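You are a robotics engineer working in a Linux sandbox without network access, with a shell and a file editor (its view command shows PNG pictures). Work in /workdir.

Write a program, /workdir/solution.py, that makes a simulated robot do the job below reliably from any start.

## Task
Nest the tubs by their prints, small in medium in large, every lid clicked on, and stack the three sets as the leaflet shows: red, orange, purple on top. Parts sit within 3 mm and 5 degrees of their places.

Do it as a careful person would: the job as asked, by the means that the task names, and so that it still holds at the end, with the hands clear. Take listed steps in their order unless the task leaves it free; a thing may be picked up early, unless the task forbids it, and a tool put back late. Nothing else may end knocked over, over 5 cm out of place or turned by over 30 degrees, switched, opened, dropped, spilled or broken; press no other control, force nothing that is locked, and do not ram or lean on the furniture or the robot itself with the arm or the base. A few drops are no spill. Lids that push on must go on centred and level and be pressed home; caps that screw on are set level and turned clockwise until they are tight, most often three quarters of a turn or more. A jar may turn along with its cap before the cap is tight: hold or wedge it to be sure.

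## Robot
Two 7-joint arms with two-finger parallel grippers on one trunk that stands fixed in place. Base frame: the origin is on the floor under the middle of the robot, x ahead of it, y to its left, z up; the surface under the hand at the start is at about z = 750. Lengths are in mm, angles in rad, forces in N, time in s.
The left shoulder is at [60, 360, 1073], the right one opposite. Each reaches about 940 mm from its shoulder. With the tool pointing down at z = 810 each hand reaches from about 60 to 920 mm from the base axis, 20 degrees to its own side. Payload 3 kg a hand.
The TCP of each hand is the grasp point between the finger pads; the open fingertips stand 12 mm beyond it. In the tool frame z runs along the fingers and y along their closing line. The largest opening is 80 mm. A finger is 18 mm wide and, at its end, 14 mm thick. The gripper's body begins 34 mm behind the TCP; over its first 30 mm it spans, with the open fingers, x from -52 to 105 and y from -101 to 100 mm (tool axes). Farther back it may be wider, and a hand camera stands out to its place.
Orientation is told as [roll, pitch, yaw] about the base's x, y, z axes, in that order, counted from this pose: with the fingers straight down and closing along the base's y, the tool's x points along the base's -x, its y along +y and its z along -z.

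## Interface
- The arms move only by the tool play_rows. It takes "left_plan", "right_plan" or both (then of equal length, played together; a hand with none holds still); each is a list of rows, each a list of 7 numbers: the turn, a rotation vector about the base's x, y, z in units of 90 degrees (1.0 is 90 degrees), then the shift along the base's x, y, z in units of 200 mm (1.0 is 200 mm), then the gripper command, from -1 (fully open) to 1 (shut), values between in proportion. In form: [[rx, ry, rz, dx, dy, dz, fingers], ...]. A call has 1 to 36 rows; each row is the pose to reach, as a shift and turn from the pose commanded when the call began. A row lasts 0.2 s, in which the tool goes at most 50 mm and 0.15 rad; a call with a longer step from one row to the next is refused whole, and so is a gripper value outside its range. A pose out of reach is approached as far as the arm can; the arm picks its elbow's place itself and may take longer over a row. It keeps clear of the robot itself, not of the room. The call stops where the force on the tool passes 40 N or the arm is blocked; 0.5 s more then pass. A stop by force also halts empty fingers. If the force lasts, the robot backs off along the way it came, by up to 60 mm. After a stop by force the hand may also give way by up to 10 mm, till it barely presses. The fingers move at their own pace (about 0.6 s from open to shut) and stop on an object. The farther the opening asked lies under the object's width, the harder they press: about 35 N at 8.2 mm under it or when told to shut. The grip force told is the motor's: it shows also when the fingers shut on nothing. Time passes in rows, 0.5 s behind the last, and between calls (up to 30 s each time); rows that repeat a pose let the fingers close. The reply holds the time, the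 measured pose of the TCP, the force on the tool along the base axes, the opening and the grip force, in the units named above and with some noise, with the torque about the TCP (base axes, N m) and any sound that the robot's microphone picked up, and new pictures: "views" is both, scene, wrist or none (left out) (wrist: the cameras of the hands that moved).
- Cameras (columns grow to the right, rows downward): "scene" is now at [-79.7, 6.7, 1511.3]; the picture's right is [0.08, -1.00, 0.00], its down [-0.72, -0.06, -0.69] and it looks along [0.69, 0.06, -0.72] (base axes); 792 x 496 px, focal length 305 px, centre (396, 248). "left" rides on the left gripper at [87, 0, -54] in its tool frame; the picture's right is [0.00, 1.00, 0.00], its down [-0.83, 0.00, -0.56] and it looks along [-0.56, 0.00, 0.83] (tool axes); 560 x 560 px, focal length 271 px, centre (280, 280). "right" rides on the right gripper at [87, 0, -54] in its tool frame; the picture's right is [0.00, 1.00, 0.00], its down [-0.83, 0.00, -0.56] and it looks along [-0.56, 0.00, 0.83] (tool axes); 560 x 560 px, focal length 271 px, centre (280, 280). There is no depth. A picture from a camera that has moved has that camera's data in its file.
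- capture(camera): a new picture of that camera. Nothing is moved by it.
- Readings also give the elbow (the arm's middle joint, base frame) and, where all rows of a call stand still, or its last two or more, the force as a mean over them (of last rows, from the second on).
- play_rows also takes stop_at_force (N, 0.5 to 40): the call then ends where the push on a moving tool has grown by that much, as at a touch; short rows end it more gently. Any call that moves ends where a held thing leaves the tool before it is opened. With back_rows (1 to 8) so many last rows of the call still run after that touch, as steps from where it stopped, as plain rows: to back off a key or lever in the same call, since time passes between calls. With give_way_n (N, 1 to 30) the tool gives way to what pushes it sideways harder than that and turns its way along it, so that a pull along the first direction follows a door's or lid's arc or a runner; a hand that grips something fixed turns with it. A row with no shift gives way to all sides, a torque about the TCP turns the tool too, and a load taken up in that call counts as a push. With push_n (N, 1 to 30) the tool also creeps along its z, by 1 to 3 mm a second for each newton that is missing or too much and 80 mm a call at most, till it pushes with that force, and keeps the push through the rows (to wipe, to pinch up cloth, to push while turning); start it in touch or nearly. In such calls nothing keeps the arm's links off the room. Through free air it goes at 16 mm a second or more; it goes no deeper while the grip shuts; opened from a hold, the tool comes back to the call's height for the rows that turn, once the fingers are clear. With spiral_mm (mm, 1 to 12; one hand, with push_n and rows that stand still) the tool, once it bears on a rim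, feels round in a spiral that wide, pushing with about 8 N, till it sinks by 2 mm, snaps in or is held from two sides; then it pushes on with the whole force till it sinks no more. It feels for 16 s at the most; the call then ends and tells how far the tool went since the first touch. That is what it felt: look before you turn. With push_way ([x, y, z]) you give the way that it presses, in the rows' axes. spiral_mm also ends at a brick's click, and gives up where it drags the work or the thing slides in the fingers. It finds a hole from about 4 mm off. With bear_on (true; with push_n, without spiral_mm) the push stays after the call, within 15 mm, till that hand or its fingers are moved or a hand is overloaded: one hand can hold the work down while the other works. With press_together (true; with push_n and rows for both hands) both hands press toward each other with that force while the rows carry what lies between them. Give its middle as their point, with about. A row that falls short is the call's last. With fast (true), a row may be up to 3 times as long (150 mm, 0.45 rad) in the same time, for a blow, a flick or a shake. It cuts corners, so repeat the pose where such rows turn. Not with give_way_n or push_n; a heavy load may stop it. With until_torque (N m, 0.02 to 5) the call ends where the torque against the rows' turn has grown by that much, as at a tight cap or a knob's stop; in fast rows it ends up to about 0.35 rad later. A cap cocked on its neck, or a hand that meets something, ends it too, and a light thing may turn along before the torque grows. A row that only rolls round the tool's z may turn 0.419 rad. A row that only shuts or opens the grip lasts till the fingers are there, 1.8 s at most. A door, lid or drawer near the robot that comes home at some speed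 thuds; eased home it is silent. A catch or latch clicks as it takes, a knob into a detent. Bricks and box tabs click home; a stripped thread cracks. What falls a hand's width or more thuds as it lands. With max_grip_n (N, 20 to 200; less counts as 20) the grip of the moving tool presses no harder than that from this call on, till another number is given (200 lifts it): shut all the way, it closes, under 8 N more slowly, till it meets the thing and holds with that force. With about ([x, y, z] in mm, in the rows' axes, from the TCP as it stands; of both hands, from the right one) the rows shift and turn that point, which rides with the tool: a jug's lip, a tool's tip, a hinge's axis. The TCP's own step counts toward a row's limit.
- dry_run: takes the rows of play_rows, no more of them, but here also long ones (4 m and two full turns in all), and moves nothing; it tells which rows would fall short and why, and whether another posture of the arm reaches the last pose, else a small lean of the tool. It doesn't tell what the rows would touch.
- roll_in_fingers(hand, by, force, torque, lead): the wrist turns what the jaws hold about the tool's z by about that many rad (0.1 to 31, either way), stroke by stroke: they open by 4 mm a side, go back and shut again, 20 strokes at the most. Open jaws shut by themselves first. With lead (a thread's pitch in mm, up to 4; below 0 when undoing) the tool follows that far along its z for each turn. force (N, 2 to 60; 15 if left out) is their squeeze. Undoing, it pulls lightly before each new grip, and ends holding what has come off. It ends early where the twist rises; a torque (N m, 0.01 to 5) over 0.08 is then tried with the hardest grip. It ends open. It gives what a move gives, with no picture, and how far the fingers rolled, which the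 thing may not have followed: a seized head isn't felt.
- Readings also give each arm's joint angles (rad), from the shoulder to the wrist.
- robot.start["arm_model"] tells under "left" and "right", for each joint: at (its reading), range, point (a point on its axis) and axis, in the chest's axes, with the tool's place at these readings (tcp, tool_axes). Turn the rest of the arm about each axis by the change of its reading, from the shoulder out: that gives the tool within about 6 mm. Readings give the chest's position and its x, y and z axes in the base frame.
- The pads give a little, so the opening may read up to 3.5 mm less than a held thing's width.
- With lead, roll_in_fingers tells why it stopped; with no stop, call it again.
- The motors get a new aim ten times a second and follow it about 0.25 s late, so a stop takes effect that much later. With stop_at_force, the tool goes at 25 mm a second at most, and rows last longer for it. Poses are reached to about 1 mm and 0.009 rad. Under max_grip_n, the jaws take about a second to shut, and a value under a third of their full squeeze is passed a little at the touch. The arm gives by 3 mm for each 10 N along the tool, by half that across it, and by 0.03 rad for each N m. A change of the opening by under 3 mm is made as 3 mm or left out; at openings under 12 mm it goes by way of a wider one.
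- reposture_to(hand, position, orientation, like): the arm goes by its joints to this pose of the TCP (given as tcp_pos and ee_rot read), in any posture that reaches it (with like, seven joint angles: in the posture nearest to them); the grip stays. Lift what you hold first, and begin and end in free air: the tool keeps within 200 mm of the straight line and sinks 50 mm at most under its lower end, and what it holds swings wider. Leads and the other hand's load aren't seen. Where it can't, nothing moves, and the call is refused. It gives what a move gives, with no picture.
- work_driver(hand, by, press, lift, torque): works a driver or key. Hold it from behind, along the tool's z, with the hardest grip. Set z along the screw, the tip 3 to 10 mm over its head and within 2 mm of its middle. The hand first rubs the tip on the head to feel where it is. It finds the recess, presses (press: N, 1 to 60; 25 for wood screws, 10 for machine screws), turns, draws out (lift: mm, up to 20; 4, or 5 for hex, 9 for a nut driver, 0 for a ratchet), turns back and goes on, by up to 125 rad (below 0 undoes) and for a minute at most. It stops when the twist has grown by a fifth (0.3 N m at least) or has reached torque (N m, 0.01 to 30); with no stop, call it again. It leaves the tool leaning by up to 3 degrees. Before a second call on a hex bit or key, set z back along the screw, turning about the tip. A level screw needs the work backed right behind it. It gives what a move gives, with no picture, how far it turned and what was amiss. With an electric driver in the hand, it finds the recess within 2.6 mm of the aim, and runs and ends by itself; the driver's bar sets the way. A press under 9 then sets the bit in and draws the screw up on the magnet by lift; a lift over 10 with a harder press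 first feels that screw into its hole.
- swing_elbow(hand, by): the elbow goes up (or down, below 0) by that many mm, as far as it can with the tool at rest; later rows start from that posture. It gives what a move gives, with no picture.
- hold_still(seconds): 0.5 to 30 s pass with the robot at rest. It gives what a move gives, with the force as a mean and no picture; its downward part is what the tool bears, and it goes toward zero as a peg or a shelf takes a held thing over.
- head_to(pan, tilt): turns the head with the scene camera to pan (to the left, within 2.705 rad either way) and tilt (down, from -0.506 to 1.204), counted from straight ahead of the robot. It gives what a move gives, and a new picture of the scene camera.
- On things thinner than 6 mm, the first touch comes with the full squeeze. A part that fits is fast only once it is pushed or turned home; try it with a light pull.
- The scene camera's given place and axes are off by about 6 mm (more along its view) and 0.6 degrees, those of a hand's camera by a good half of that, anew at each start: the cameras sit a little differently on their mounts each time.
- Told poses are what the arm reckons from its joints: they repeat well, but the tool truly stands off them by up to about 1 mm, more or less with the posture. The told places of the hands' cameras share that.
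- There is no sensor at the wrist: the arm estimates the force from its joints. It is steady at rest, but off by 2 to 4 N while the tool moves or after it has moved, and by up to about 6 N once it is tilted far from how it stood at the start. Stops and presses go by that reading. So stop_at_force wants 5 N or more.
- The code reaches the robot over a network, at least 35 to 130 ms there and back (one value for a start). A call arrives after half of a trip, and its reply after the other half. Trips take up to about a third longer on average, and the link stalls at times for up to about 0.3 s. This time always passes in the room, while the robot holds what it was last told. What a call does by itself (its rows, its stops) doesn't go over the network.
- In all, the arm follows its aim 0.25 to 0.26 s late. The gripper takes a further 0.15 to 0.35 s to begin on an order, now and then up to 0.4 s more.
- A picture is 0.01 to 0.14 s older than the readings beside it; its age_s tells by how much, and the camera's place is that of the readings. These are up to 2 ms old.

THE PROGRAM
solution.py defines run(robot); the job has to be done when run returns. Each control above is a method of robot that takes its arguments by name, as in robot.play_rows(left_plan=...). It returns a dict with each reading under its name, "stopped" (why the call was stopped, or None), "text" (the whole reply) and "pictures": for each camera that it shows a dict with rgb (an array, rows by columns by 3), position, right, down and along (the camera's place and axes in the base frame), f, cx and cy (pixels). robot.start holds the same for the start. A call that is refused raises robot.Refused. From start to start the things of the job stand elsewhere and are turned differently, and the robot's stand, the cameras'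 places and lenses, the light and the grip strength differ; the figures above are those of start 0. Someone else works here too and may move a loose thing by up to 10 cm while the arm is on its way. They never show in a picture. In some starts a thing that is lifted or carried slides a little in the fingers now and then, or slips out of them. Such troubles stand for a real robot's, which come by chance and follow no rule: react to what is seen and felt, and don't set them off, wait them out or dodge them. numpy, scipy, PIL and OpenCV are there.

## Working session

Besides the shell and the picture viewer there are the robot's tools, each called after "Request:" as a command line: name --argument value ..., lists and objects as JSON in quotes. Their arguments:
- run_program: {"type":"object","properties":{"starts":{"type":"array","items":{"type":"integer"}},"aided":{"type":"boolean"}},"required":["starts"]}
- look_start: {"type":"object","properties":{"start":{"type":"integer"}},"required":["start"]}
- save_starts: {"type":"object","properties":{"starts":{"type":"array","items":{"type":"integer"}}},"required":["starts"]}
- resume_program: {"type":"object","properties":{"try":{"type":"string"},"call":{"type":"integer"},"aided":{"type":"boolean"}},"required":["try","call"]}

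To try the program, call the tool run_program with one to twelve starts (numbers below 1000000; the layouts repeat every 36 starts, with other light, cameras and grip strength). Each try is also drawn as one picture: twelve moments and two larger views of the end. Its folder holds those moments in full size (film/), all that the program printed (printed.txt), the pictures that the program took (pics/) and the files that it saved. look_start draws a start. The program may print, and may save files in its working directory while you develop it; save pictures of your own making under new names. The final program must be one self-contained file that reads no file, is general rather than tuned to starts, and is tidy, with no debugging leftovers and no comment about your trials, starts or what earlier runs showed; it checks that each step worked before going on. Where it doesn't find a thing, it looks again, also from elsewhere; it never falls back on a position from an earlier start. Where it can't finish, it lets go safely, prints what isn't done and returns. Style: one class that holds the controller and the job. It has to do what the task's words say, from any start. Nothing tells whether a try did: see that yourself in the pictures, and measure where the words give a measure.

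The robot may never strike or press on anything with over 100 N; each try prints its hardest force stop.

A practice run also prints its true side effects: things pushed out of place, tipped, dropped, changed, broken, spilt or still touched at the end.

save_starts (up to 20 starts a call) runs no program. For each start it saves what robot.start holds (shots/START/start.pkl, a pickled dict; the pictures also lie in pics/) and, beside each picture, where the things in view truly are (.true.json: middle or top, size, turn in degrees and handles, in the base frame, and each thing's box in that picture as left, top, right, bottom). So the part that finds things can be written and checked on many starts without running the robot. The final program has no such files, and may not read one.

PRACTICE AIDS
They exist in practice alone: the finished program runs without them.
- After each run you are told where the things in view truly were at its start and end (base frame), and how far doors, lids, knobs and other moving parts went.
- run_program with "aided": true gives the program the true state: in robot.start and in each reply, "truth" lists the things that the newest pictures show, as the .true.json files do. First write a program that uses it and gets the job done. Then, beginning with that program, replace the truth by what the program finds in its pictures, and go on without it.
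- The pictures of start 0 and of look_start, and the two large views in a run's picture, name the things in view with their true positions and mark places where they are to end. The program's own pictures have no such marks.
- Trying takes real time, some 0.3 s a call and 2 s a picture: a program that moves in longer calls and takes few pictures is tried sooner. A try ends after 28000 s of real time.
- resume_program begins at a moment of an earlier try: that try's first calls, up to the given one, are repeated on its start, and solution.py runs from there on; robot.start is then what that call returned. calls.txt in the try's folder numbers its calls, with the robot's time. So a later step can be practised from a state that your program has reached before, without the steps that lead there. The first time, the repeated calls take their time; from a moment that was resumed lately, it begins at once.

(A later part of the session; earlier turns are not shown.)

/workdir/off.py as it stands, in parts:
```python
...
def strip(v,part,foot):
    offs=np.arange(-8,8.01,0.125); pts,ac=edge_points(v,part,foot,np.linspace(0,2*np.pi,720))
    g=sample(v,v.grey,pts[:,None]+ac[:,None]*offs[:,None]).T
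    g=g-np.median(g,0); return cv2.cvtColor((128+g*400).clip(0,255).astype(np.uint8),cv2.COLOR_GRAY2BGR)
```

```bash
cd /workdir && awk '/^add large orange lid/,/^add large purple tub/' runs/037_start5043/log.txt | sed -n '/^set_down/,$p' | sed -E 's/ t0 y-?[0-9]+//g; s/ r(Sl|Ml)\([^)]*\)//g' | cut -c1-220
```

```text
set_down large orange lid
  #464 t=606 l [415.1, -70.1, 905.2] [0.0, 0.0, 0.002] F[0.6, 1.3, 2.3] w75.3 0.0 q[ 1.14  0.27 -0.26]  
       TRUTH rLt(416,-69,784|68) rMt(415,-70,781|56) rSt(415,-69,778|44) rLl(416,-69,816|9) oLt(416,-70,851|72 t2 y-145) oMt(416,-69,848|58 t2 y-91) oSt(416,-68,845|46 t2 y-180) oSl(416,-67,865|12 t2 y-91) oMl(416,-68,87
  #465 t=607 l [415.4, -70.6, 901.5] [0.002, 0.0, 0.002] F[0.7, 1.7, 2.2] w75.3 0.1 q[ 1.14  0.28 -0.26]  stopped in row 6 (left hand): the force on the tool changed by as much
       TRUTH rLt(416,-70,784|68) rMt(415,-70,781|56) rSt(415,-69,778|44) rLl(416,-70,816|9) oLt(416,-70,850|69) oMt(416,-68,847|57) oSt(417,-66,844|45) oSl(417,-66,864|10) oMl(416,-68,873|10) oLl(415,-70,887|14 t2 y-89)
  set_down => True
     landed [ 0.15 -0.42  5.41]
make_fast large orange lid
press_on large orange lid
  #466 t=608 l [415.3, -70.3, 900.1] [0.002, -0.002, 0.0] F[1.5, 1.1, 3.4] w75.3 0.0 q[ 1.14  0.28 -0.26]  
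       TRUTH rLt(415,-70,784|68) rMt(414,-70,781|56) rSt(414,-69,778|44) rLl(415,-70,816|9) oLt(415,-70,850|69) oMt(416,-68,847|57) oSt(416,-67,844|45) oSl(416,-66,864|10) oMl(416,-68,873|10) oLl(414,-70,886|16 t2 y-89)
  #467 t=610 l [415.0, -70.5, 898.5] [0.0, 0.001, 0.002] F[0.0, 0.7, 3.4] w75.3 0.1 q[ 1.14  0.29 -0.26]  
       TRUTH rLt(415,-70,784|68) rMt(414,-71,781|56) rSt(414,-69,778|44) rLl(415,-70,816|9) oLt(415,-70,850|69) oMt(415,-68,847|57) oSt(416,-67,844|44) oSl(416,-67,864|10) oMl(415,-68,873|10) oLl(414,-70,884|15 t2 y-89)
  #468 t=611 l [415.3, -70.4, 897.5] [-0.003, 0.0, 0.0] F[-0.2, 0.6, 6.1] w75.3 0.1 q[ 1.14  0.29 -0.26]  
       TRUTH rLt(415,-70,784|68) rMt(414,-71,781|56) rSt(414,-69,778|44) rLl(415,-70,816|10) oLt(414,-70,850|69) oMt(415,-68,847|57) oSt(416,-67,844|45) oSl(416,-67,864|10) oMl(415,-68,873|10) oLl(414,-71,884|13 t1 y-89)
  #469 t=612 l [415.3, -71.2, 896.6] [-0.003, 0.0, 0.002] F[0.0, 0.8, 8.1] w75.3 0.0 q[ 1.14  0.29 -0.26]  
       TRUTH rLt(415,-70,784|68) rMt(414,-71,781|56) rSt(414,-69,778|44) rLl(415,-70,816|9) oLt(415,-70,850|70 t1 y-147) oMt(415,-68,847|57 t1 y-93) oSt(416,-67,844|45 t1 y178) oSl(416,-67,864|10 t1 y-92) oMl(415,-69,873
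  #470 t=613 l [415.7, -71.1, 896.2] [-0.001, -0.002, 0.0] F[-0.7, 0.6, 10.6] w75.3 0.0 q[ 1.14  0.29 -0.26]  
       TRUTH rLt(415,-70,784|68) rMt(414,-71,781|56) rSt(414,-69,778|44) rLl(415,-70,816|9) oLt(415,-70,850|69) oMt(415,-68,847|57) oSt(416,-67,844|45) oSl(416,-67,864|10) oMl(415,-68,873|10) oLl(415,-71,883|10)
  #471 t=615 l [415.6, -70.9, 895.4] [-0.002, -0.004, 0.002] F[0.1, 1.4, 13.8] w75.3 0.1 q[ 1.14  0.29 -0.26]  
       TRUTH rLt(415,-70,784|68) rMt(414,-71,781|56) rSt(414,-70,778|44) rLl(415,-70,815|9) oLt(415,-70,850|68) oMt(415,-68,847|56) oSt(416,-67,844|44) oSl(416,-67,864|10) oMl(415,-68,873|10) oLl(415,-71,883|10)
  #472 t=616 l [415.8, -71.1, 895.3] [-0.002, -0.004, 0.0] F[-0.2, 1.4, 16.7] w75.3 0.0 q[ 1.14  0.29 -0.26]  
       TRUTH rLt(415,-70,784|68) rMt(414,-71,781|56) rSt(414,-70,778|44) rLl(415,-71,815|9) oLt(415,-71,850|68) oMt(415,-68,847|56) oSt(416,-67,844|44) oSl(416,-67,864|10) oMl(415,-68,873|10) oLl(415,-71,883|10)
  #473 t=617 l [416.1, -71.5, 895.6] [-0.002, -0.004, 0.002] F[-0.6, 2.3, 19.8] w75.3 0.0 q[ 1.14  0.3  -0.26]  
       TRUTH rLt(415,-71,784|68) rMt(414,-71,781|56) rSt(414,-70,778|44) rLl(415,-71,815|9) oLt(415,-71,850|68) oMt(416,-69,847|56) oSt(416,-67,844|44) oSl(416,-67,864|10) oMl(416,-69,873|10) oLl(415,-71,883|10)
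  #474 t=618 l [416.2, -71.2, 894.6] [-0.004, -0.004, 0.002] F[-1.2, 0.6, 21.8] w75.3 0.0 q[ 1.13  0.3  -0.26]   heard: snap
       TRUTH rLt(415,-71,784|68) rMt(414,-71,781|56) rSt(414,-70,778|44) rLl(415,-71,815|9) oLt(415,-71,850|68) oMt(416,-69,847|56) oSt(417,-67,844|44) oSl(417,-67,864|10) oMl(416,-69,873|10) oLl(415,-71,882|10)
  #475 t=620 l [414.7, -70.0, 895.1] [0.0, 0.0, 0.002] F[0.1, 0.3, 0.3] w75.3 0.0 q[ 1.13  0.29 -0.25]  
       TRUTH rLt(414,-70,784|68) rMt(413,-70,781|56) rSt(413,-69,778|44) rLl(414,-70,816|9) oLt(414,-70,850|69) oMt(414,-68,847|57) oSt(415,-66,844|45) oSl(415,-66,864|10) oMl(414,-68,873|10) oLl(414,-70,882|10)
  press_on => None
  make_fast => True
     landed [-130.36 -451.35   -0.99]
  bring => True
leave large orange lid
  #476 t=622 l [414.8, -70.2, 895.3] [0.002, 0.0, 0.002] F[0.3, -0.1, 2.1] w72.5 0.1 q[ 1.13  0.29 -0.25]  
       TRUTH rLt(414,-71,784|68) rMt(413,-71,781|56) rSt(413,-70,778|44) rLl(414,-71,816|9) oLt(414,-71,850|69) oMt(415,-69,847|57) oSt(416,-67,844|45) oSl(416,-67,864|10) oMl(415,-69,873|10) oLl(414,-71,882|10)
  #477 t=622 l [414.9, -70.3, 897.5] [0.002, 0.002, 0.002] F[0.5, 0.2, 0.6] w72.5 0.0 q[ 1.13  0.29 -0.25]  
  #478 t=624 l [414.8, -70.3, 897.9] [0.002, 0.002, 0.002] F[0.3, -0.5, 0.1] w66.3 0.1 q[ 1.13  0.29 -0.25]  
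  #479 t=625 l [414.8, -70.3, 918.1] [0.0, 0.0, 0.0] F[1.2, -0.5, -1.7] w66.3 0.1 q[ 1.14  0.25 -0.26]  
  leave => None
true_up large orange lid
inspect large orange lid
  #480 t=627 l [414.9, -70.9, 1027.5] [0.0, 0.002, 0.0] F[1.6, 0.6, 0.3] w66.3 0.1 q[ 1.13  0.08 -0.25]  
  #481 t=628 l [468.6, -69.9, 1027.1] [0.0, 0.003, 0.0] F[-0.8, 0.5, 1.2] w66.3 0.0 q[ 1.07  0.18 -0.27]  
  #482 capture pic104
     fit large orange lid from [414.1  -70.   878.19] -> [414.69 -71.46 876.35] 1.0 ('TRUE', [414.0, -71.0], [877.0, 887.0], 0)
  inspect => True
SUM large orange lid left seen rest -1.0 clicked to seat [0. 0. 0.] to base [-1.95 -1.18] base z 751.3 t 628.0
  true_up => True
  add => None
add large purple tub
```

```bash
cd /workdir && cat > drift3.py <<'E'
import re,sys,os,collections,numpy as np
np.set_printoptions(precision=2,suppress=True)
# mean square of relative offsets after each (part, step), over runs
R=collections.OrderedDict()
for d in sys.argv[1:]:
    if not os.path.exists(d+'/log.txt'): continue
    H=collections.OrderedDict(); step=''; part=''
    for l in open(d+'/log.txt'):
        if l.startswith('add'): part=l.strip()[4:]; step='pre'
        elif re.match(r'^(press_on|leave|twist_in|set_down|inspect)',l): step=l.split()[0]
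        if 'TRUTH' in l:
            P={m[0]:np.array(list(map(int,m[1:4]))) for m in re.findall(r'(\w{3})\((-?\d+),(-?\d+),(-?\d+)\|',l)}
            for c in 'rop':
                if all(c+k in P for k in ('St','Mt','Ml')):
                    H[c,part,step if part.startswith('large') else '']=np.r_[(P[c+'St']-P['rLt'])[:2],(P[c+'Mt']-P['rLt'])[:2]]
    if not any(k[1]=='large purple lid' for k in H): continue
    for k,v in H.items(): R.setdefault(k,[]).append(v)
for c in 'rop':
    for k,v in R.items():
        if k[0]==c:
            v=np.array(v); print('%-45s'%(k,),len(v),'rms',np.sqrt(np.maximum((v**2).mean(0)-1/6,0)),'mean',v.mean(0))
E
python3 drift3.py runs/028* runs/032* runs/035* runs/037*
```

```text
('r', 'medium red lid', '')                   34 rms [0.75 0.58 0.6  0.43] mean [-0.03 -0.03 -0.18  0.  ]
('r', 'large red lid', 'pre')                 34 rms [0.75 0.58 0.6  0.43] mean [-0.03 -0.03 -0.18  0.  ]
('r', 'large red lid', 'set_down')            34 rms [0.77 0.55 0.63 0.46] mean [-0.12 -0.06 -0.32 -0.09]
('r', 'large red lid', 'press_on')            34 rms [0.81 0.67 0.71 0.46] mean [ 0.24 -0.15  0.03 -0.26]
('r', 'large orange tub', 'pre')              34 rms [0.81 0.83 0.55 0.46] mean [ 0.18 -0.09  0.   -0.21]
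('r', 'large orange tub', 'set_down')         34 rms [0.93 0.88 0.63 0.5 ] mean [ 0.09 -0.06 -0.09 -0.12]
('r', 'large orange tub', 'twist_in')         34 rms [0.9  0.9  0.58 0.46] mean [ 0.03  0.15 -0.15 -0.09]
('r', 'medium orange tub', '')                34 rms [0.88 0.73 0.69 0.43] mean [0.06 0.12 0.   0.  ]
('r', 'small orange tub', '')                 34 rms [0.93 0.71 0.69 0.43] mean [0.15 0.09 0.   0.  ]
('r', 'small orange lid', '')                 34 rms [0.83 0.77 0.71 0.58] mean [ 0.15  0.06 -0.03 -0.15]
('r', 'medium orange lid', '')                34 rms [0.9  0.77 0.77 0.79] mean [ 0.09  0.06 -0.12 -0.03]
('r', 'large orange lid', 'pre')              34 rms [0.9  0.77 0.77 0.79] mean [ 0.09  0.06 -0.12 -0.03]
('r', 'large orange lid', 'set_down')         34 rms [0.88 0.86 0.77 0.73] mean [0.18 0.09 0.   0.06]
('r', 'large orange lid', 'press_on')         34 rms [0.94 0.73 0.85 0.55] mean [ 0.06  0.06 -0.06  0.  ]
('r', 'large orange lid', 'leave')            27 rms [0.76 1.05 0.73 0.87] mean [ 0.15  0.   -0.04 -0.11]
('r', 'large purple tub', 'pre')              34 rms [0.88 0.94 0.86 0.81] mean [ 0.06  0.06 -0.09 -0.06]
('r', 'large purple tub', 'set_down')         34 rms [0.77 0.85 0.79 0.71] mean [ 0.12  0.06 -0.09 -0.09]
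('r', 'large purple tub', 'twist_in')         34 rms [0.99 0.93 0.73 0.67] mean [ 0.09  0.09 -0.06 -0.09]
('r', 'large purple tub', 'leave')            34 rms [1.   0.75 0.71 0.55] mean [ 0.12  0.03  0.09 -0.06]
('r', 'medium purple tub', '')                34 rms [1.09 0.83 0.81 0.55] mean [ 0.06  0.09  0.   -0.06]
('r', 'small purple tub', '')                 34 rms [1.06 0.9  0.85 0.65] mean [ 0.06  0.09 -0.06 -0.12]
('r', 'small purple lid', '')                 34 rms [0.93 0.98 0.86 0.65] mean [-0.09  0.06 -0.21 -0.12]
('r', 'medium purple lid', '')                34 rms [0.86 0.99 0.91 0.83] mean [-0.03  0.03 -0.29 -0.03]
('r', 'large purple lid', 'pre')              34 rms [0.86 0.99 0.91 0.83] mean [-0.03  0.03 -0.29 -0.03]
('r', 'large purple lid', 'set_down')         34 rms [0.9  0.94 0.91 0.77] mean [-0.09  0.   -0.29  0.  ]
('r', 'large purple lid', 'press_on')         34 rms [0.81 0.94 0.83 0.75] mean [ 0.12 -0.06 -0.15 -0.09]
('r', 'large purple lid', 'leave')            31 rms [0.76 0.9  0.69 0.82] mean [ 0.23  0.06 -0.06 -0.06]
('r', 'large orange tub', 'leave')            22 rms [0.98 0.91 0.72 0.33] mean [0.14 0.27 0.05 0.  ]
('r', 'large red lid', 'leave')               19 rms [0.85 1.05 0.64 0.45] mean [ 0.26 -0.11  0.16 -0.05]
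('r', 'large purple lid', 'inspect')          1 rms [0.91 0.91 0.   0.  ] mean [ 1. -1.  0.  0.]
('o', 'medium orange lid', '')                34 rms [0.85 0.88 0.46 0.58] mean [0.35 0.47 0.21 0.21]
('o', 'large orange lid', 'pre')              34 rms [0.85 0.88 0.46 0.58] mean [0.35 0.47 0.21 0.21]
('o', 'large orange lid', 'set_down')         34 rms [0.9  1.12 0.46 0.63] mean [0.38 0.59 0.26 0.26]
('o', 'large orange lid', 'press_on')         34 rms [0.93 1.17 0.6  0.77] mean [0.15 0.53 0.18 0.41]
('o', 'large orange lid', 'leave')            27 rms [1.03 1.31 0.65 0.91] mean [0.11 0.56 0.15 0.33]
('o', 'large purple tub', 'pre')              34 rms [0.99 1.23 0.58 0.85] mean [0.21 0.56 0.15 0.35]
('o', 'large purple tub', 'set_down')         34 rms [0.81 1.14 0.31 0.81] mean [0.35 0.53 0.15 0.24]
('o', 'large purple tub', 'twist_in')         34 rms [0.94 0.98 0.6  0.81] mean [0.24 0.47 0.06 0.29]
('o', 'large purple tub', 'leave')            34 rms [1.02 0.99 0.6  0.71] mean [0.26 0.44 0.12 0.21]
('o', 'medium purple tub', '')                34 rms [1.03 1.03 0.67 0.71] mean [0.24 0.47 0.09 0.21]
('o', 'small purple tub', '')                 34 rms [1.05 0.98 0.63 0.67] mean [0.21 0.41 0.15 0.21]
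('o', 'small purple lid', '')                 34 rms [0.96 1.09 0.55 0.83] mean [0.15 0.41 0.06 0.26]
('o', 'medium purple lid', '')                34 rms [1.05 1.35 0.67 0.85] mean [0.09 0.53 0.03 0.29]
('o', 'large purple lid', 'pre')              34 rms [1.05 1.35 0.67 0.85] mean [0.09 0.53 0.03 0.29]
('o', 'large purple lid', 'set_down')         34 rms [1.08 1.33 0.71 0.9 ] mean [0.09 0.53 0.03 0.32]
('o', 'large purple lid', 'press_on')         34 rms [0.96 1.23 0.5  0.91] mean [0.15 0.38 0.06 0.18]
('o', 'large purple lid', 'leave')            31 rms [1.03 1.26 0.53 0.88] mean [0.19 0.52 0.06 0.29]
('o', 'large purple lid', 'inspect')          1 rms [1.96 0.91 0.91 0.91] mean [2. 1. 1. 1.]
('p', 'large purple lid', 'pre')              1 rms [0.91 0.   0.91 0.91] mean [ 1.  0.  1. -1.]
('p', 'large purple lid', 'inspect')          1 rms [0.91 0.   0.91 0.91] mean [ 1.  0.  1. -1.]
```

```bash
cd /workdir && cat > hist.py <<'E'
import re,sys
key=sys.argv[2].split(','); last=None; step=''; call=''; part=''
for l in open(sys.argv[1]+'/log.txt'):
    if l.startswith('  #'): call=l.strip()[:95]
    elif l.startswith('add'): part=l.strip()[4:]; step='pre'
    elif re.match(r'^(press_on|leave|twist_in|set_down|inspect|centre|set_again)',l): step=l.split()[0]
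    if 'TRUTH' in l:
        P={m[0]:m[1] for m in re.findall(r'(\w{3})\(([^)]*)\)',l)}
        if key[0] in P:
            s=P[key[0]].split(',')[2]
            if s!=last: print('%-18s %-9s'%(part,step),' '.join('%s(%s)'%(k,P.get(k)) for k in key),call)
            last=s
E
python3 hist.py runs/037_start5043 oLt | head -90
```

```text
large orange tub   pre       oLt(415,-67,1024|69 t1 y-143) #271 t=354 l [415.3, -67.6, 1055.0] [0.004, 0.004, 0.009] F[1.0, -0.7, 0.1] w78.4 0.0 q[ 1.22  
large orange tub   pre       oLt(415,-67,868|70 t1 y-143) #272 t=355 l [415.7, -67.2, 898.2] [0.004, 0.006, 0.009] F[-0.4, 0.5, 0.7] w78.4 0.0 q[ 1.22  0
large orange tub   pre       oLt(415,-68,867|69 t1 y-143) #273 capture pic70
large orange tub   set_down  oLt(416,-68,860|69 t0 y-144) #274 t=356 l [416.3, -67.7, 890.3] [0.005, 0.005, 0.0] F[-1.3, 0.7, 1.0] w78.4 0.1 q[ 1.22  0.3
large orange tub   set_down  oLt(416,-68,851|69 t0 y-144) #275 t=359 l [416.7, -68.0, 881.5] [0.005, 0.005, 0.0] F[0.4, 0.8, 2.6] w78.4 0.1 q[ 1.21  0.33
large orange tub   twist_in  oLt(416,-68,851|70 t0 y-144) #276 t=360 l [416.8, -68.2, 881.4] [0.003, 0.003, 0.0] F[-0.3, 2.1, 7.0] w78.4 0.0 q[ 1.21  0.3
large orange tub   twist_in  oLt(416,-68,851|70 t1 y-144) #277 t=361 l [416.7, -68.3, 881.0] [0.002, 0.004, 0.0] F[-0.5, 1.3, 10.0] w78.4 0.0 q[ 1.21  0.
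large orange tub   twist_in  oLt(416,-69,851|70 t0 y-144) #278 t=362 l [416.4, -68.5, 880.6] [0.0, 0.002, 0.0] F[0.7, 1.2, 11.7] w78.1 0.0 q[ 1.21  0.33 
large orange tub   twist_in  oLt(416,-69,851|68 t0 y-144) #279 t=364 l [417.0, -68.7, 879.7] [-0.006, 0.002, 0.0] F[-1.0, 2.0, 13.8] w78.1 0.0 q[ 1.2   0
large orange tub   twist_in  oLt(416,-69,851|68 t0 y-136) #280 t=364 l [416.9, -69.0, 879.5] [-0.007, -0.003, 0.138] F[-0.2, 0.7, 12.3] w77.8 0.0 q[ 1.22
large orange tub   twist_in  oLt(416,-69,851|69 t0 y-136) #281 t=366 l [416.7, -69.0, 879.3] [-0.007, -0.005, 0.141] F[0.4, 1.6, 16.7] w77.8 0.1 q[ 1.23 
large orange tub   twist_in  oLt(417,-70,851|70 t0 y-151) #282 t=367 l [417.7, -69.4, 879.4] [-0.009, -0.009, -0.129] F[1.7, 0.5, 17.5] w77.8 0.1 q[ 1.17
large orange tub   twist_in  oLt(417,-69,851|70 t0 y-136) #283 t=368 l [417.7, -69.2, 879.4] [-0.009, -0.004, 0.14] F[-0.6, 1.7, 16.5] w77.8 0.0 q[ 1.21 
large orange tub   twist_in  oLt(417,-70,851|70 t1 y-151) #284 t=369 l [417.5, -69.4, 879.4] [-0.014, -0.01, -0.133] F[1.2, -1.4, 15.9] w77.8 0.0 q[ 1.16
large orange tub   twist_in  oLt(417,-69,851|70 t0 y-136) #285 t=370 l [417.4, -69.3, 879.4] [-0.011, -0.004, 0.138] F[0.6, 1.2, 16.3] w77.8 0.2 q[ 1.2  
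large orange tub   twist_in  oLt(417,-69,851|70 t1 y-143) #286 t=370 l [417.8, -69.2, 879.4] [-0.012, -0.005, 0.012] F[1.6, 0.2, 15.5] w77.8 0.1 q[ 1.17 
large orange tub   twist_in  oLt(415,-68,851|68 t0 y-143) #287 t=372 l [416.1, -68.1, 879.9] [-0.004, 0.0, 0.007] F[1.3, -0.9, 0.7] w78.1 0.1 q[ 1.17  0.
large orange tub   leave     oLt(415,-69,851|69 t0 y-143) #288 t=373 l [416.1, -68.1, 879.9] [-0.004, 0.0, 0.007] F[1.0, -0.6, 0.2] w74.1 0.1 q[ 1.17  0.
medium orange tub  set_down  oLt(415,-69,851|68 t0 y-143) #313 t=408 l [416.3, -69.4, 873.1] [-0.002, 0.0, 0.005] F[0.6, 0.5, 3.1] w58.3 0.0 q[ 1.19  0.3
medium orange tub  leave     oLt(415,-69,851|69 t0 y-143) #314 t=409 l [416.3, -69.4, 873.1] [-0.002, 0.0, 0.005] F[0.7, 0.3, 2.6] w54.2 0.0 q[ 1.19  0.3
small orange tub   set_down  oLt(416,-69,851|70 t1 y-143) #339 t=445 l [415.8, -70.3, 863.4] [0.004, 0.0, 0.002] F[1.4, 0.4, 2.1] w34.4 0.0 q[ 1.2   0.37
small orange tub   leave     oLt(416,-69,851|71 t1 y-143) #340 t=446 l [415.8, -69.4, 863.3] [0.004, 0.0, 0.002] F[1.5, -0.7, 1.2] w30.4 0.1 q[ 1.2   0.3
small orange lid   set_down  oLt(416,-69,851|69 t0 y-143) #365 t=480 l [414.3, -68.7, 884.0] [-0.005, 0.002, -0.004] F[0.9, 0.9, 4.0] w31.3 0.0 q[ 1.18  
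small orange lid   press_on  oLt(415,-69,851|69 t1 y-143) #370 t=486 l [414.4, -69.2, 879.0] [-0.009, 0.0, -0.003] F[-0.2, 0.7, 11.2] w31.0 0.0 q[ 1.18  
small orange lid   press_on  oLt(416,-69,851|70 t1 y-143) #371 t=487 l [414.6, -69.6, 878.1] [-0.009, -0.005, -0.003] F[-0.3, 0.0, 14.1] w31.3 0.1 q[ 1.1
small orange lid   press_on  oLt(416,-70,851|69 t0 y-143) #373 t=489 l [414.1, -69.0, 877.9] [-0.001, 0.0, -0.003] F[0.1, 0.8, 5.6] w31.3 0.0 q[ 1.18  0.
small orange lid   centre    oLt(416,-69,851|70 t1 y-143) #374 t=490 l [413.6, -68.6, 882.8] [0.0, 0.0, -0.003] F[1.1, -0.4, -0.1] w31.3 0.0 q[ 1.18  0.3
small orange lid   set_down  oLt(416,-69,851|68 t0 y-143) #376 t=493 l [415.9, -69.7, 877.7] [-0.001, 0.0, -0.003] F[-0.2, 0.3, 2.5] w31.3 0.0 q[ 1.17  0
small orange lid   set_down  oLt(416,-69,851|69 t0 y-143) #377 t=494 l [415.8, -69.2, 883.0] [0.0, 0.0, -0.003] F[0.2, 1.2, 0.0] w31.3 0.1 q[ 1.18  0.32 
small orange lid   set_down  oLt(416,-69,851|68 t0 y-143) #379 t=497 l [415.9, -69.3, 878.0] [-0.001, 0.0, -0.003] F[0.9, 0.1, 2.5] w31.3 0.2 q[ 1.17  0.
small orange lid   leave     oLt(416,-69,851|69 t0 y-143) #381 t=500 l [415.8, -68.3, 879.0] [0.0, 0.0, -0.003] F[0.7, -0.2, 1.6] w31.3 0.1 q[ 1.17  0.33
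medium orange lid  press_on  oLt(416,-70,851|70 t1 y-143) #433 t=568 l [415.3, -72.0, 887.1] [-0.009, -0.004, 0.004] F[-0.1, 0.8, 17.8] w55.2 0.0 q[ 1.15
medium orange lid  press_on  oLt(416,-70,851|69 t0 y-143) #435 t=570 l [414.5, -70.4, 886.9] [-0.004, 0.0, 0.003] F[0.3, -0.4, 2.1] w55.2 0.1 q[ 1.15  0.
medium orange lid  set_down  oLt(416,-70,851|68 t0 y-143) #438 t=574 l [416.4, -69.2, 887.0] [-0.002, 0.0, 0.003] F[0.8, -0.5, 2.4] w55.2 0.1 q[ 1.14  0.
medium orange lid  leave     oLt(416,-70,851|69 t0 y-143) #440 t=577 l [416.3, -69.2, 887.8] [-0.002, 0.0, 0.003] F[0.9, -0.1, 1.2] w52.4 0.1 q[ 1.14  0.
large orange lid   set_down  oLt(416,-70,851|72 t2 y-145) #464 t=606 l [415.1, -70.1, 905.2] [0.0, 0.0, 0.002] F[0.6, 1.3, 2.3] w75.3 0.0 q[ 1.14  0.27 -
large orange lid   set_down  oLt(416,-70,850|69 t0 y-147) #465 t=607 l [415.4, -70.6, 901.5] [0.002, 0.0, 0.002] F[0.7, 1.7, 2.2] w75.3 0.1 q[ 1.14  0.28
large orange lid   press_on  oLt(415,-70,850|70 t1 y-147) #469 t=612 l [415.3, -71.2, 896.6] [-0.003, 0.0, 0.002] F[0.0, 0.8, 8.1] w75.3 0.0 q[ 1.14  0.2
large orange lid   press_on  oLt(415,-70,850|69 t0 y-147) #470 t=613 l [415.7, -71.1, 896.2] [-0.001, -0.002, 0.0] F[-0.7, 0.6, 10.6] w75.3 0.0 q[ 1.14  
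large orange lid   press_on  oLt(415,-70,850|68 t0 y-147) #471 t=615 l [415.6, -70.9, 895.4] [-0.002, -0.004, 0.002] F[0.1, 1.4, 13.8] w75.3 0.1 q[ 1.14 
large orange lid   press_on  oLt(414,-70,850|69 t0 y-147) #475 t=620 l [414.7, -70.0, 895.1] [0.0, 0.0, 0.002] F[0.1, 0.3, 0.3] w75.3 0.0 q[ 1.13  0.29 -
large purple tub   twist_in  oLt(415,-71,850|68 t0 y-147) #507 t=664 r [414.9, -71.1, 946.0] [-0.005, 0.0, 0.0] F[-0.3, 1.1, 4.0] w78.1 0.2 q[ 0.05 -0.09
large purple tub   twist_in  oLt(416,-71,850|68 t0 y-140) #511 t=668 r [415.6, -70.9, 943.7] [0.003, -0.005, 0.134] F[1.1, 0.6, 15.1] w77.5 0.0 q[ 0.06 -
large purple tub   twist_in  oLt(416,-71,850|68 t0 y-155) #512 t=669 r [415.4, -71.4, 943.6] [0.004, -0.009, -0.138] F[1.2, -0.6, 11.0] w77.2 0.0 q[ 0.04
large purple tub   twist_in  oLt(415,-71,850|68 t0 y-141) #513 t=670 r [415.5, -71.1, 943.7] [0.004, -0.007, 0.136] F[0.6, -0.7, 11.5] w77.2 0.1 q[ 0.06 
large purple tub   twist_in  oLt(416,-71,850|68 t0 y-154) #514 t=671 r [415.7, -71.3, 943.3] [0.003, -0.005, -0.132] F[0.5, -0.4, 11.7] w76.9 0.0 q[ 0.05
large purple tub   twist_in  oLt(416,-71,850|68 t0 y-141) #515 t=672 r [415.5, -70.9, 943.1] [0.003, -0.005, 0.136] F[-0.6, 0.0, 13.9] w76.9 0.0 q[ 0.07 
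large purple tub   twist_in  oLt(416,-70,850|68 t0 y-147) #516 t=673 r [415.4, -70.9, 943.1] [0.005, -0.006, 0.009] F[1.1, 1.7, 12.0] w76.9 0.1 q[ 0.07 -
large purple tub   twist_in  oLt(415,-71,851|69 t0 y-148) #517 t=674 r [414.5, -71.6, 943.8] [0.005, -0.002, 0.003] F[2.1, 2.1, -0.6] w76.9 0.0 q[ 0.07 -
large purple tub   leave     oLt(415,-71,850|69 t0 y-148) #518 t=676 r [414.4, -71.5, 943.9] [0.005, 0.0, 0.003] F[1.8, 2.1, -0.4] w74.1 0.0 q[ 0.07 -0.0
small purple tub   set_down  oLt(416,-70,850|68 t0 y-148) #569 t=740 r [415.1, -71.3, 929.0] [-0.003, -0.003, -0.002] F[0.0, 0.3, -1.4] w34.4 0.0 q[-0.  
small purple tub   leave     oLt(416,-70,850|68 t0 y-147) #570 t=742 r [415.2, -71.2, 929.0] [-0.003, -0.002, -0.002] F[0.1, 0.1, -2.2] w30.4 0.1 q[-0.  
```

```bash
cd /workdir && cat > perch.py <<'E'
import re,sys,os,numpy as np
rows=[]
for d in sys.argv[1:]:
    if not os.path.exists(d+'/log.txt'): continue
    last={}; tw=None; z=None
    for l in open(d+'/log.txt'):
        m=re.match(r'  #\d+ t=\S+ \w \[(.*?)\] \[.*?\] F\[(.*?)\] w(\S+)',l)
        if m:
            z=float(m[1].split(',')[2]); F=float(m[2].split(',')[2])
            if tw is not None: tw.append((z,F))
        if 'TRUTH' in l:
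            for m in re.findall(r'(\w{3})\((-?\d+),(-?\d+),(-?\d+)\|(\d+) t(\d+) y(-?\d+)',l): last[m[0]]=tuple(map(int,m[1:]))
        if l.startswith('     landed'): landed=l.split('[')[1].strip(']\n').split()
        if l.startswith('twist_in'):
            tw=[(z,F)]; a,b=('pLt','oLl') if 'pLt' in last else ('oLt','rLl'); y0=last[a][5]-last[b][5]; l0=float(landed[2]); z0=last[a][2]
        if 'twist_in =>' in l:
            rows.append((d[5:],a,y0,last[a][5]-last[b][5],l0,z0,last[a][2],tw)); tw=None
for r in sorted(rows,key=lambda r:(r[1],r[3]%15)):
    tw=r[7]
    print('%-14s %s yaw %4d %4d mod15 %2d mod22.5 %4.1f mod30 %2d mod18 %2d landed %4.1f z %d %d'%(r[0],r[1],r[2],r[3],r[3]%15,r[3]%22.5,r[3]%30,r[3]%18,r[4],r[5],r[6]),' '.join('%.1f/%d'%(z-tw[0][0],F) for z,F in tw[1:7]),'end %.1f'%(tw[-1][0]-tw[0][0]))
E
python3 perch.py runs/02[4-9]* runs/03*
```

```text
025_start59    oLt yaw   15   15 mod15  0 mod22.5 15.0 mod30 15 mod18 15 landed -1.2 z 851 851 -0.1/5 -0.2/9 -0.6/12 -0.7/12 -0.8/12 -0.8/13 end -0.3
028_start44    oLt yaw   14   15 mod15  0 mod22.5 15.0 mod30 15 mod18 15 landed  0.9 z 851 852 -0.3/4 -1.1/5 -1.5/10 -2.1/9 -2.3/14 -2.3/13 end -1.5
028_start55    oLt yaw -268   90 mod15  0 mod22.5  0.0 mod30  0 mod18  0 landed  0.3 z 851 850 -0.2/5 -0.9/9 -2.5/9 -2.7/13 -2.8/11 -3.6/16 end -2.9
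037_start5043  oLt yaw  -31  -30 mod15  0 mod22.5 15.0 mod30  0 mod18  6 landed  0.0 z 851 851 -0.1/7 -0.5/10 -0.9/11 -1.8/13 -2.0/12 -2.2/16 end -1.6
032_start38    oLt yaw   12   16 mod15  1 mod22.5 16.0 mod30 16 mod18 16 landed -0.2 z 851 850 -0.3/1 -1.8/5 -2.2/8 -3.3/12 -3.1/12 -3.1/12 end -4.0
028_start38    oLt yaw   12   17 mod15  2 mod22.5 17.0 mod30 17 mod18 17 landed -0.4 z 851 850 -0.3/1 -1.4/5 -2.1/9 -2.3/11 -2.8/11 -3.1/11 end -3.5
035_start82    oLt yaw   15   17 mod15  2 mod22.5 17.0 mod30 17 mod18 17 landed -0.6 z 851 850 -1.1/5 -2.0/7 -2.9/6 -3.4/9 -4.1/13 -4.1/11 end -3.8
024_start22    oLt yaw  -71  -72 mod15  3 mod22.5 18.0 mod30 18 mod18  0 landed  0.2 z 850 850 -0.3/4 -1.0/6 -1.4/10 -2.4/10 -3.5/15 -3.5/15 end -3.1
028_start39    oLt yaw  -29  -27 mod15  3 mod22.5 18.0 mod30  3 mod18  9 landed  0.4 z 851 851 0.2/4 -0.3/7 -1.4/10 -1.7/13 -1.6/12 -1.7/16 end -1.8
028_start43    oLt yaw   21   18 mod15  3 mod22.5 18.0 mod30 18 mod18  0 landed  0.3 z 851 850 -0.3/4 -0.7/6 -1.7/8 -2.9/11 -3.1/12 -3.1/10 end -3.9
028_start60    oLt yaw   33   33 mod15  3 mod22.5 10.5 mod30  3 mod18 15 landed  0.6 z 851 851 -0.2/6 -1.2/8 -1.9/10 -2.1/16 -2.2/16 -2.1/16 end -2.1
032_start82    oLt yaw   14   18 mod15  3 mod22.5 18.0 mod30 18 mod18  0 landed  1.2 z 851 850 -0.3/4 -1.2/7 -2.2/9 -2.6/12 -2.8/18 -3.9/15 end -3.9
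032_start85    oLt yaw   18   18 mod15  3 mod22.5 18.0 mod30 18 mod18  0 landed -0.2 z 850 850 -0.3/3 -0.6/7 -1.9/9 -3.0/11 -4.0/13 -3.9/14 end -4.2
035_start107   oLt yaw   18   18 mod15  3 mod22.5 18.0 mod30 18 mod18  0 landed -0.5 z 850 850 -0.3/5 -0.9/7 -1.6/7 -2.9/12 -3.4/17 -3.4/18 end -3.0
028_start41    oLt yaw   18   19 mod15  4 mod22.5 19.0 mod30 19 mod18  1 landed  0.2 z 851 850 -0.1/5 -0.5/8 -1.0/10 -1.9/13 -3.1/8 -3.2/12 end -2.6
028_start66    oLt yaw   15   19 mod15  4 mod22.5 19.0 mod30 19 mod18  1 landed  0.6 z 851 850 -0.2/3 -0.9/4 -1.7/7 -3.5/7 -4.5/9 -4.7/13 end -4.4
032_start84    oLt yaw   18   19 mod15  4 mod22.5 19.0 mod30 19 mod18  1 landed  0.2 z 850 850 -0.2/4 -0.5/7 -0.8/9 -1.8/11 -2.6/14 -3.1/12 end -2.7
032_start87    oLt yaw   19   19 mod15  4 mod22.5 19.0 mod30 19 mod18  1 landed -0.2 z 850 850 -0.3/4 -0.7/11 -1.5/11 -2.2/14 -2.6/13 -3.0/17 end -3.4
035_start101   oLt yaw   18   19 mod15  4 mod22.5 19.0 mod30 19 mod18  1 landed  0.4 z 851 850 -0.2/5 -0.8/7 -1.6/10 -2.7/11 -4.0/12 -4.2/12 end -3.3
035_start102   oLt yaw   15   19 mod15  4 mod22.5 19.0 mod30 19 mod18  1 landed -0.4 z 851 850 0.0/4 -0.7/6 -1.3/8 -1.7/10 -2.1/15 -2.2/16 end -3.5
035_start103   oLt yaw   19   19 mod15  4 mod22.5 19.0 mod30 19 mod18  1 landed -1.2 z 850 850 -0.3/8 -1.0/9 -1.4/13 -2.5/14 -3.0/19 -3.2/19 end -2.8
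028_start45    oLt yaw   21   21 mod15  6 mod22.5 21.0 mod30 21 mod18  3 landed  0.2 z 851 851 -0.1/7 -0.7/10 -1.9/13 -2.2/18 -2.2/15 -2.3/16 end -2.1
035_start106   oLt yaw  -33  -37 mod15  8 mod22.5  8.0 mod30 23 mod18 17 landed -1.0 z 851 850 -0.3/3 -1.0/6 -1.8/12 -1.9/10 -2.0/16 -2.0/17 end -2.0
035_start100   oLt yaw  -35  -36 mod15  9 mod22.5  9.0 mod30 24 mod18  0 landed -0.6 z 850 850 -0.2/3 -0.9/5 -1.2/7 -2.6/13 -3.1/12 -3.5/9 end -3.0
035_start99    oLt yaw  -35  -35 mod15 10 mod22.5 10.0 mod30 25 mod18  1 landed  0.2 z 850 850 -0.1/6 -0.6/10 -1.6/12 -2.0/10 -2.7/14 -3.7/13 end -2.8
028_start40    oLt yaw  -18  -19 mod15 11 mod22.5  3.5 mod30 11 mod18 17 landed -0.0 z 850 850 -0.3/9 -0.7/10 -1.3/14 -1.5/12 -2.7/16 -2.9/14 end -2.3
028_start54    oLt yaw   72   71 mod15 11 mod22.5  3.5 mod30 11 mod18 17 landed  1.0 z 851 850 -1.3/3 -1.7/7 -2.1/7 -2.7/11 -3.2/10 -3.9/12 end -3.6
032_start54    oLt yaw   72   71 mod15 11 mod22.5  3.5 mod30 11 mod18 17 landed  0.2 z 852 850 -0.9/0 -1.3/3 -2.1/6 -2.9/7 -3.7/8 -4.2/13 end -4.1
032_start73    oLt yaw   71   71 mod15 11 mod22.5  3.5 mod30 11 mod18 17 landed -0.5 z 850 850 -0.3/2 -0.4/6 -0.8/9 -1.7/12 -2.0/13 -2.3/11 end -2.6
032_start88    oLt yaw   71   71 mod15 11 mod22.5  3.5 mod30 11 mod18 17 landed -0.9 z 850 850 -0.1/6 -1.0/9 -1.4/13 -2.0/14 -2.4/10 -2.8/13 end -2.9
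032_start89    oLt yaw   72   71 mod15 11 mod22.5  3.5 mod30 11 mod18 17 landed -0.1 z 852 850 -0.4/7 -0.3/9 -1.3/13 -2.6/8 -2.8/16 -2.9/12 end -2.9
035_start88    oLt yaw   71   71 mod15 11 mod22.5  3.5 mod30 11 mod18 17 landed -1.4 z 850 850 -0.1/5 -1.2/3 -2.3/7 -2.6/8 -2.8/14 -2.9/15 end -2.3
025_start37    oLt yaw   72   72 mod15 12 mod22.5  4.5 mod30 12 mod18  0 landed  0.8 z 851 850 -0.4/4 -0.6/6 -1.0/9 -1.9/11 -3.0/13 -4.1/11 end -3.6
025_start50    oLt yaw   72   72 mod15 12 mod22.5  4.5 mod30 12 mod18  0 landed -0.1 z 850 850 -0.4/2 -1.0/5 -1.3/7 -2.5/9 -3.3/12 -3.5/12 end -3.2
032_start42    oLt yaw   74   72 mod15 12 mod22.5  4.5 mod30 12 mod18  0 landed  0.3 z 851 850 -0.3/3 -1.2/7 -2.4/9 -2.9/12 -2.8/9 -3.0/13 end -3.3
032_start72    oLt yaw  -14  -18 mod15 12 mod22.5  4.5 mod30 12 mod18  0 landed  0.6 z 851 850 -0.4/5 -1.2/6 -2.7/6 -3.0/10 -3.1/15 -3.1/16 end -4.9
032_start83    oLt yaw   70   72 mod15 12 mod22.5  4.5 mod30 12 mod18  0 landed  0.7 z 851 850 -0.1/5 -0.7/7 -2.1/9 -2.7/12 -3.3/12 -3.9/14 end -3.8
035_start104   oLt yaw   70   72 mod15 12 mod22.5  4.5 mod30 12 mod18  0 landed  5.3 z 856 850 -1.4/1 -3.9/1 -5.3/0 -5.7/4 -7.4/6 -9.2/6 end -10.8
035_start105   oLt yaw   71   72 mod15 12 mod22.5  4.5 mod30 12 mod18  0 landed -0.5 z 850 850 -0.3/4 -0.8/6 -2.3/8 -3.2/13 -4.0/8 -4.2/12 end -3.6
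035_start42    oLt yaw   74   73 mod15 13 mod22.5  5.5 mod30 13 mod18  1 landed  0.4 z 851 850 -0.1/5 -0.6/8 -1.6/9 -2.7/11 -3.9/11 -4.0/15 end -3.7
028_start54    pLt yaw   21   17 mod15  2 mod22.5 17.0 mod30 17 mod18 17 landed  1.8 z 917 916 -0.1/4 -0.4/7 -1.3/9 -2.9/12 -3.2/11 -3.8/12 end -3.5
025_start37    pLt yaw   52   53 mod15  8 mod22.5  8.0 mod30 23 mod18 17 landed -0.1 z 917 916 -0.1/4 -0.3/8 -0.8/9 -1.9/11 -2.9/16 -3.0/13 end -2.2
025_start50    pLt yaw   54   53 mod15  8 mod22.5  8.0 mod30 23 mod18 17 landed -0.3 z 917 916 -0.2/4 -1.2/8 -2.0/9 -2.5/12 -3.2/16 -3.3/14 end -3.4
025_start59    pLt yaw   54   53 mod15  8 mod22.5  8.0 mod30 23 mod18 17 landed  1.2 z 917 916 -0.7/2 -1.6/5 -2.7/7 -3.8/8 -4.8/12 -5.1/11 end -5.3
028_start39    pLt yaw   52   53 mod15  8 mod22.5  8.0 mod30 23 mod18 17 landed -0.7 z 918 917 -0.4/2 -1.2/6 -2.6/9 -3.4/13 -3.6/11 -3.5/10 end -3.9
028_start41    pLt yaw   54   53 mod15  8 mod22.5  8.0 mod30 23 mod18 17 landed -0.3 z 917 917 -0.1/3 -0.4/5 -1.1/9 -2.2/10 -2.7/13 -2.8/11 end -2.1
028_start43    pLt yaw   54   53 mod15  8 mod22.5  8.0 mod30 23 mod18 17 landed  0.2 z 917 916 -0.5/5 -0.8/7 -1.8/12 -2.8/13 -3.2/12 -3.7/15 end -3.3
028_start45    pLt yaw   57   53 mod15  8 mod22.5  8.0 mod30 23 mod18 17 landed  0.9 z 917 917 0.1/5 -0.3/9 -0.9/10 -2.2/12 -2.5/11 -2.9/17 end -3.4
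028_start66    pLt yaw   52   53 mod15  8 mod22.5  8.0 mod30 23 mod18 17 landed  1.1 z 918 916 -0.2/5 -0.9/7 -2.2/8 -3.0/11 -4.5/13 -4.5/11 end -5.1
032_start82    pLt yaw   52   53 mod15  8 mod22.5  8.0 mod30 23 mod18 17 landed -0.2 z 917 916 -0.8/7 -1.7/7 -2.2/12 -2.3/15 -2.4/14 -2.4/11 end -2.6
032_start83    pLt yaw   50   53 mod15  8 mod22.5  8.0 mod30 23 mod18 17 landed  1.4 z 918 916 -0.2/7 -0.8/11 -1.8/12 -3.0/13 -3.9/19 -4.1/15 end -3.4
032_start84    pLt yaw   55   53 mod15  8 mod22.5  8.0 mod30 23 mod18 17 landed  0.9 z 918 916 -0.2/4 -1.1/7 -2.2/9 -2.9/12 -3.5/14 -4.4/14 end -4.0
035_start104   pLt yaw   54   53 mod15  8 mod22.5  8.0 mod30 23 mod18 17 landed  0.3 z 917 916 -0.5/4 -1.1/6 -2.7/7 -3.6/9 -4.3/14 -4.4/15 end -5.2
035_start105   pLt yaw   54   53 mod15  8 mod22.5  8.0 mod30 23 mod18 17 landed -0.1 z 917 916 -0.5/7 -1.3/10 -1.6/10 -3.0/19 -3.1/14 -2.9/13 end -2.6
035_start88    pLt yaw   57   53 mod15  8 mod22.5  8.0 mod30 23 mod18 17 landed  3.2 z 918 916 -0.4/3 -1.1/7 -1.7/9 -3.2/11 -4.1/13 -4.4/12 end -5.3
035_start99    pLt yaw   54   53 mod15  8 mod22.5  8.0 mod30 23 mod18 17 landed  0.8 z 918 916 -0.3/4 -0.4/6 -1.1/9 -2.3/10 -3.2/12 -4.0/10 end -3.6
024_start22    pLt yaw   54   54 mod15  9 mod22.5  9.0 mod30 24 mod18  0 landed  0.0 z 917 916 -0.6/7 -1.2/11 -2.1/12 -3.3/15 -3.4/13 -3.6/15 end -3.2
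028_start40    pLt yaw   52   54 mod15  9 mod22.5  9.0 mod30 24 mod18  0 landed  0.8 z 917 916 -0.4/6 -0.6/9 -1.4/10 -2.9/12 -3.3/15 -3.4/16 end -3.1
028_start44    pLt yaw   56   54 mod15  9 mod22.5  9.0 mod30 24 mod18  0 landed  0.6 z 917 916 -0.1/2 -0.7/5 -1.8/6 -3.1/6 -3.4/11 -3.2/12 end -3.6
028_start55    pLt yaw   54   54 mod15  9 mod22.5  9.0 mod30 24 mod18  0 landed  0.9 z 918 916 -0.5/3 -0.9/4 -1.2/9 -1.8/13 -2.7/11 -3.2/11 end -3.3
028_start60    pLt yaw   55   54 mod15  9 mod22.5  9.0 mod30 24 mod18  0 landed  0.3 z 917 916 -0.2/6 -0.7/7 -1.8/9 -3.0/10 -3.9/12 -4.0/12 end -3.9
032_start38    pLt yaw   55   54 mod15  9 mod22.5  9.0 mod30 24 mod18  0 landed  0.4 z 917 916 -0.2/4 -0.8/6 -1.9/7 -3.1/11 -3.3/15 -3.5/15 end -2.6
032_start54    pLt yaw   55   54 mod15  9 mod22.5  9.0 mod30 24 mod18  0 landed  0.3 z 917 917 -0.3/3 -0.9/7 -1.6/9 -2.1/10 -2.4/15 -2.9/13 end -2.2
032_start73    pLt yaw   52   54 mod15  9 mod22.5  9.0 mod30 24 mod18  0 landed -0.2 z 917 917 -0.2/3 -0.5/6 -1.3/8 -2.4/10 -3.5/12 -3.8/11 end -3.4
032_start87    pLt yaw   55   54 mod15  9 mod22.5  9.0 mod30 24 mod18  0 landed  0.2 z 917 916 -0.4/7 -1.2/7 -2.4/9 -3.0/11 -3.1/17 -3.1/17 end -3.4
032_start88    pLt yaw   56   54 mod15  9 mod22.5  9.0 mod30 24 mod18  0 landed  2.1 z 917 917 -0.1/4 -0.8/8 -1.9/8 -3.0/9 -3.8/13 -4.3/16 end -4.5
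032_start89    pLt yaw   60   54 mod15  9 mod22.5  9.0 mod30 24 mod18  0 landed  1.8 z 918 916 -0.1/6 -0.3/11 -0.9/12 -2.0/15 -2.8/12 -2.8/14 end -3.2
035_start100   pLt yaw   56   54 mod15  9 mod22.5  9.0 mod30 24 mod18  0 landed  0.2 z 917 916 -0.2/5 -0.7/8 -1.5/9 -2.5/11 -3.1/14 -3.2/16 end -3.7
035_start101   pLt yaw   52   54 mod15  9 mod22.5  9.0 mod30 24 mod18  0 landed  0.3 z 917 916 -0.7/2 -1.2/2 -2.3/5 -3.7/6 -3.9/10 -4.0/10 end -3.7
035_start102   pLt yaw   53   54 mod15  9 mod22.5  9.0 mod30 24 mod18  0 landed -0.9 z 917 916 -0.2/3 -1.2/6 -1.6/8 -2.1/11 -2.6/16 -2.8/15 end -1.9
035_start103   pLt yaw   50   54 mod15  9 mod22.5  9.0 mod30 24 mod18  0 landed  0.6 z 918 916 -0.4/4 -1.6/5 -2.0/9 -2.9/9 -4.0/12 -4.1/12 end -3.9
035_start107   pLt yaw   56   54 mod15  9 mod22.5  9.0 mod30 24 mod18  0 landed  0.5 z 917 916 -0.2/7 -0.8/10 -1.8/11 -3.2/13 -3.4/13 -3.6/19 end -4.0
035_start82    pLt yaw   52   54 mod15  9 mod22.5  9.0 mod30 24 mod18  0 landed  1.4 z 917 916 -0.5/3 -1.1/7 -2.3/9 -3.5/10 -4.4/11 -4.6/11 end -4.5
037_start5043  pLt yaw   51   54 mod15  9 mod22.5  9.0 mod30 24 mod18  0 landed -1.1 z 917 916 -0.2/3 -1.1/4 -1.7/5 -3.0/7 -3.4/14 -3.4/15 end -3.3
028_start38    pLt yaw   55   55 mod15 10 mod22.5 10.0 mod30 25 mod18  1 landed  0.9 z 918 916 -0.2/4 -0.8/7 -2.5/8 -3.0/14 -3.9/10 -4.1/18 end -3.7
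032_start72    pLt yaw   55   55 mod15 10 mod22.5 10.0 mod30 25 mod18  1 landed  0.2 z 917 916 -0.4/6 -1.0/5 -1.8/9 -2.9/10 -3.4/15 -3.7/16 end -3.9
032_start85    pLt yaw   55   55 mod15 10 mod22.5 10.0 mod30 25 mod18  1 landed  1.2 z 918 916 -0.3/4 -1.2/5 -3.2/5 -3.7/7 -4.1/12 -4.7/16 end -5.0
035_start106   pLt yaw   54   55 mod15 10 mod22.5 10.0 mod30 25 mod18  1 landed  1.6 z 918 916 -0.3/3 -0.9/6 -1.7/8 -2.7/10 -3.1/14 -4.3/11 end -4.0
035_start42    pLt yaw   56   55 mod15 10 mod22.5 10.0 mod30 25 mod18  1 landed  0.6 z 917 916 -0.1/6 -0.4/7 -1.7/8 -2.3/10 -2.8/15 -3.6/12 end -4.4
```

```bash
cd /workdir && awk '/^add large red lid/,/^add large orange tub/' runs/037_start5043/log.txt | grep -E 'capture|fit' | cut -c1-200; ls runs/037_start5043/pics | sed -n 112,135p
```

```text
  #228 capture pic59
     fit large red lid from [746.81 220.58 752.5 ] -> [747.36 219.58 748.85] 1.0 ('TRUE', [746.0, 219.0], [750.0, 759.0], 0)
  #231 capture pic60
     fit large red lid from [747.36 219.58 748.85] -> [747.34 219.84 748.85] 0.73 ('TRUE', [746.0, 219.0], [750.0, 759.0], 0)
  #236 capture pic61
     fit large red lid from [746.7 219.7 776.5] -> [746.32 220.1  776.  ] 0.95 ('TRUE', [746.0, 219.0], [776.0, 786.0], 0)
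  #239 capture pic62
     fit large red tub from [417.04 -68.33 749.7 ] -> [417.49 -68.42 750.61] 1.0 ('TRUE', [418.0, -68.0], [750.0, 818.0], 0)
  #242 capture pic63
     fit large red lid from [417.4 -68.3 830.7] -> [416.59 -68.28 828.24] 1.0 ('TRUE', [416.0, -68.0], [828.0, 839.0], 1)
  #256 capture pic64
     fit large red lid from [417.1  -68.   811.41] -> [416.26 -67.97 809.87] 1.0 ('TRUE', [416.0, -68.0], [811.0, 820.0], 0)
217_right.png
220_right.json
220_right.png
225_right.json
225_right.png
229_right.json
229_right.png
232_right.json
232_right.png
257_right.json
257_right.png
262_left.json
262_left.png
266_left.json
266_left.png
271_left.json
271_left.png
274_left.json
274_left.png
277_left.json
277_left.png
292_left.json
292_left.png
296_left.json
```

```bash
cd /workdir && ls runs/037_start5043/pics | grep png | sed -n 55,72p | tr '\n' ' '; ls runs/037_start5043/pics | grep -c png; cat runs/037_start5043/pics/229_right.json; python3 - <<'E'
from PIL import Image
import glob
f=sorted(glob.glob('runs/037_start5043/pics/*.png'))
im=Image.new('RGB',(1680,1120))
for i,k in enumerate((56,57,58,59,60,61)):
    im.paste(Image.open(f[k]),(560*(i%3),560*(i//3))); print(f[k])
im.save('dbg.png')
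E
```

```text
211_left.png 217_right.png 220_right.png 225_right.png 229_right.png 232_right.png 257_right.png 262_left.png 266_left.png 271_left.png 274_left.png 277_left.png 292_left.png 296_left.png 299_left.png 302_left.png 304_left.png 307_left.png 147
{"position": [398.8, -68.7, 1024.7], "right": [0.0008, 1.0, -0.0002], "down": [0.8287, -0.0005, 0.5598], "along": [0.5598, -0.0006, -0.8287], "f": 271.3, "cx": 280.0, "cy": 280.0, "age_s": 0.023}runs/037_start5043/pics/220_right.png
runs/037_start5043/pics/225_right.png
runs/037_start5043/pics/229_right.png
runs/037_start5043/pics/232_right.png
runs/037_start5043/pics/257_right.png
runs/037_start5043/pics/262_left.png
```

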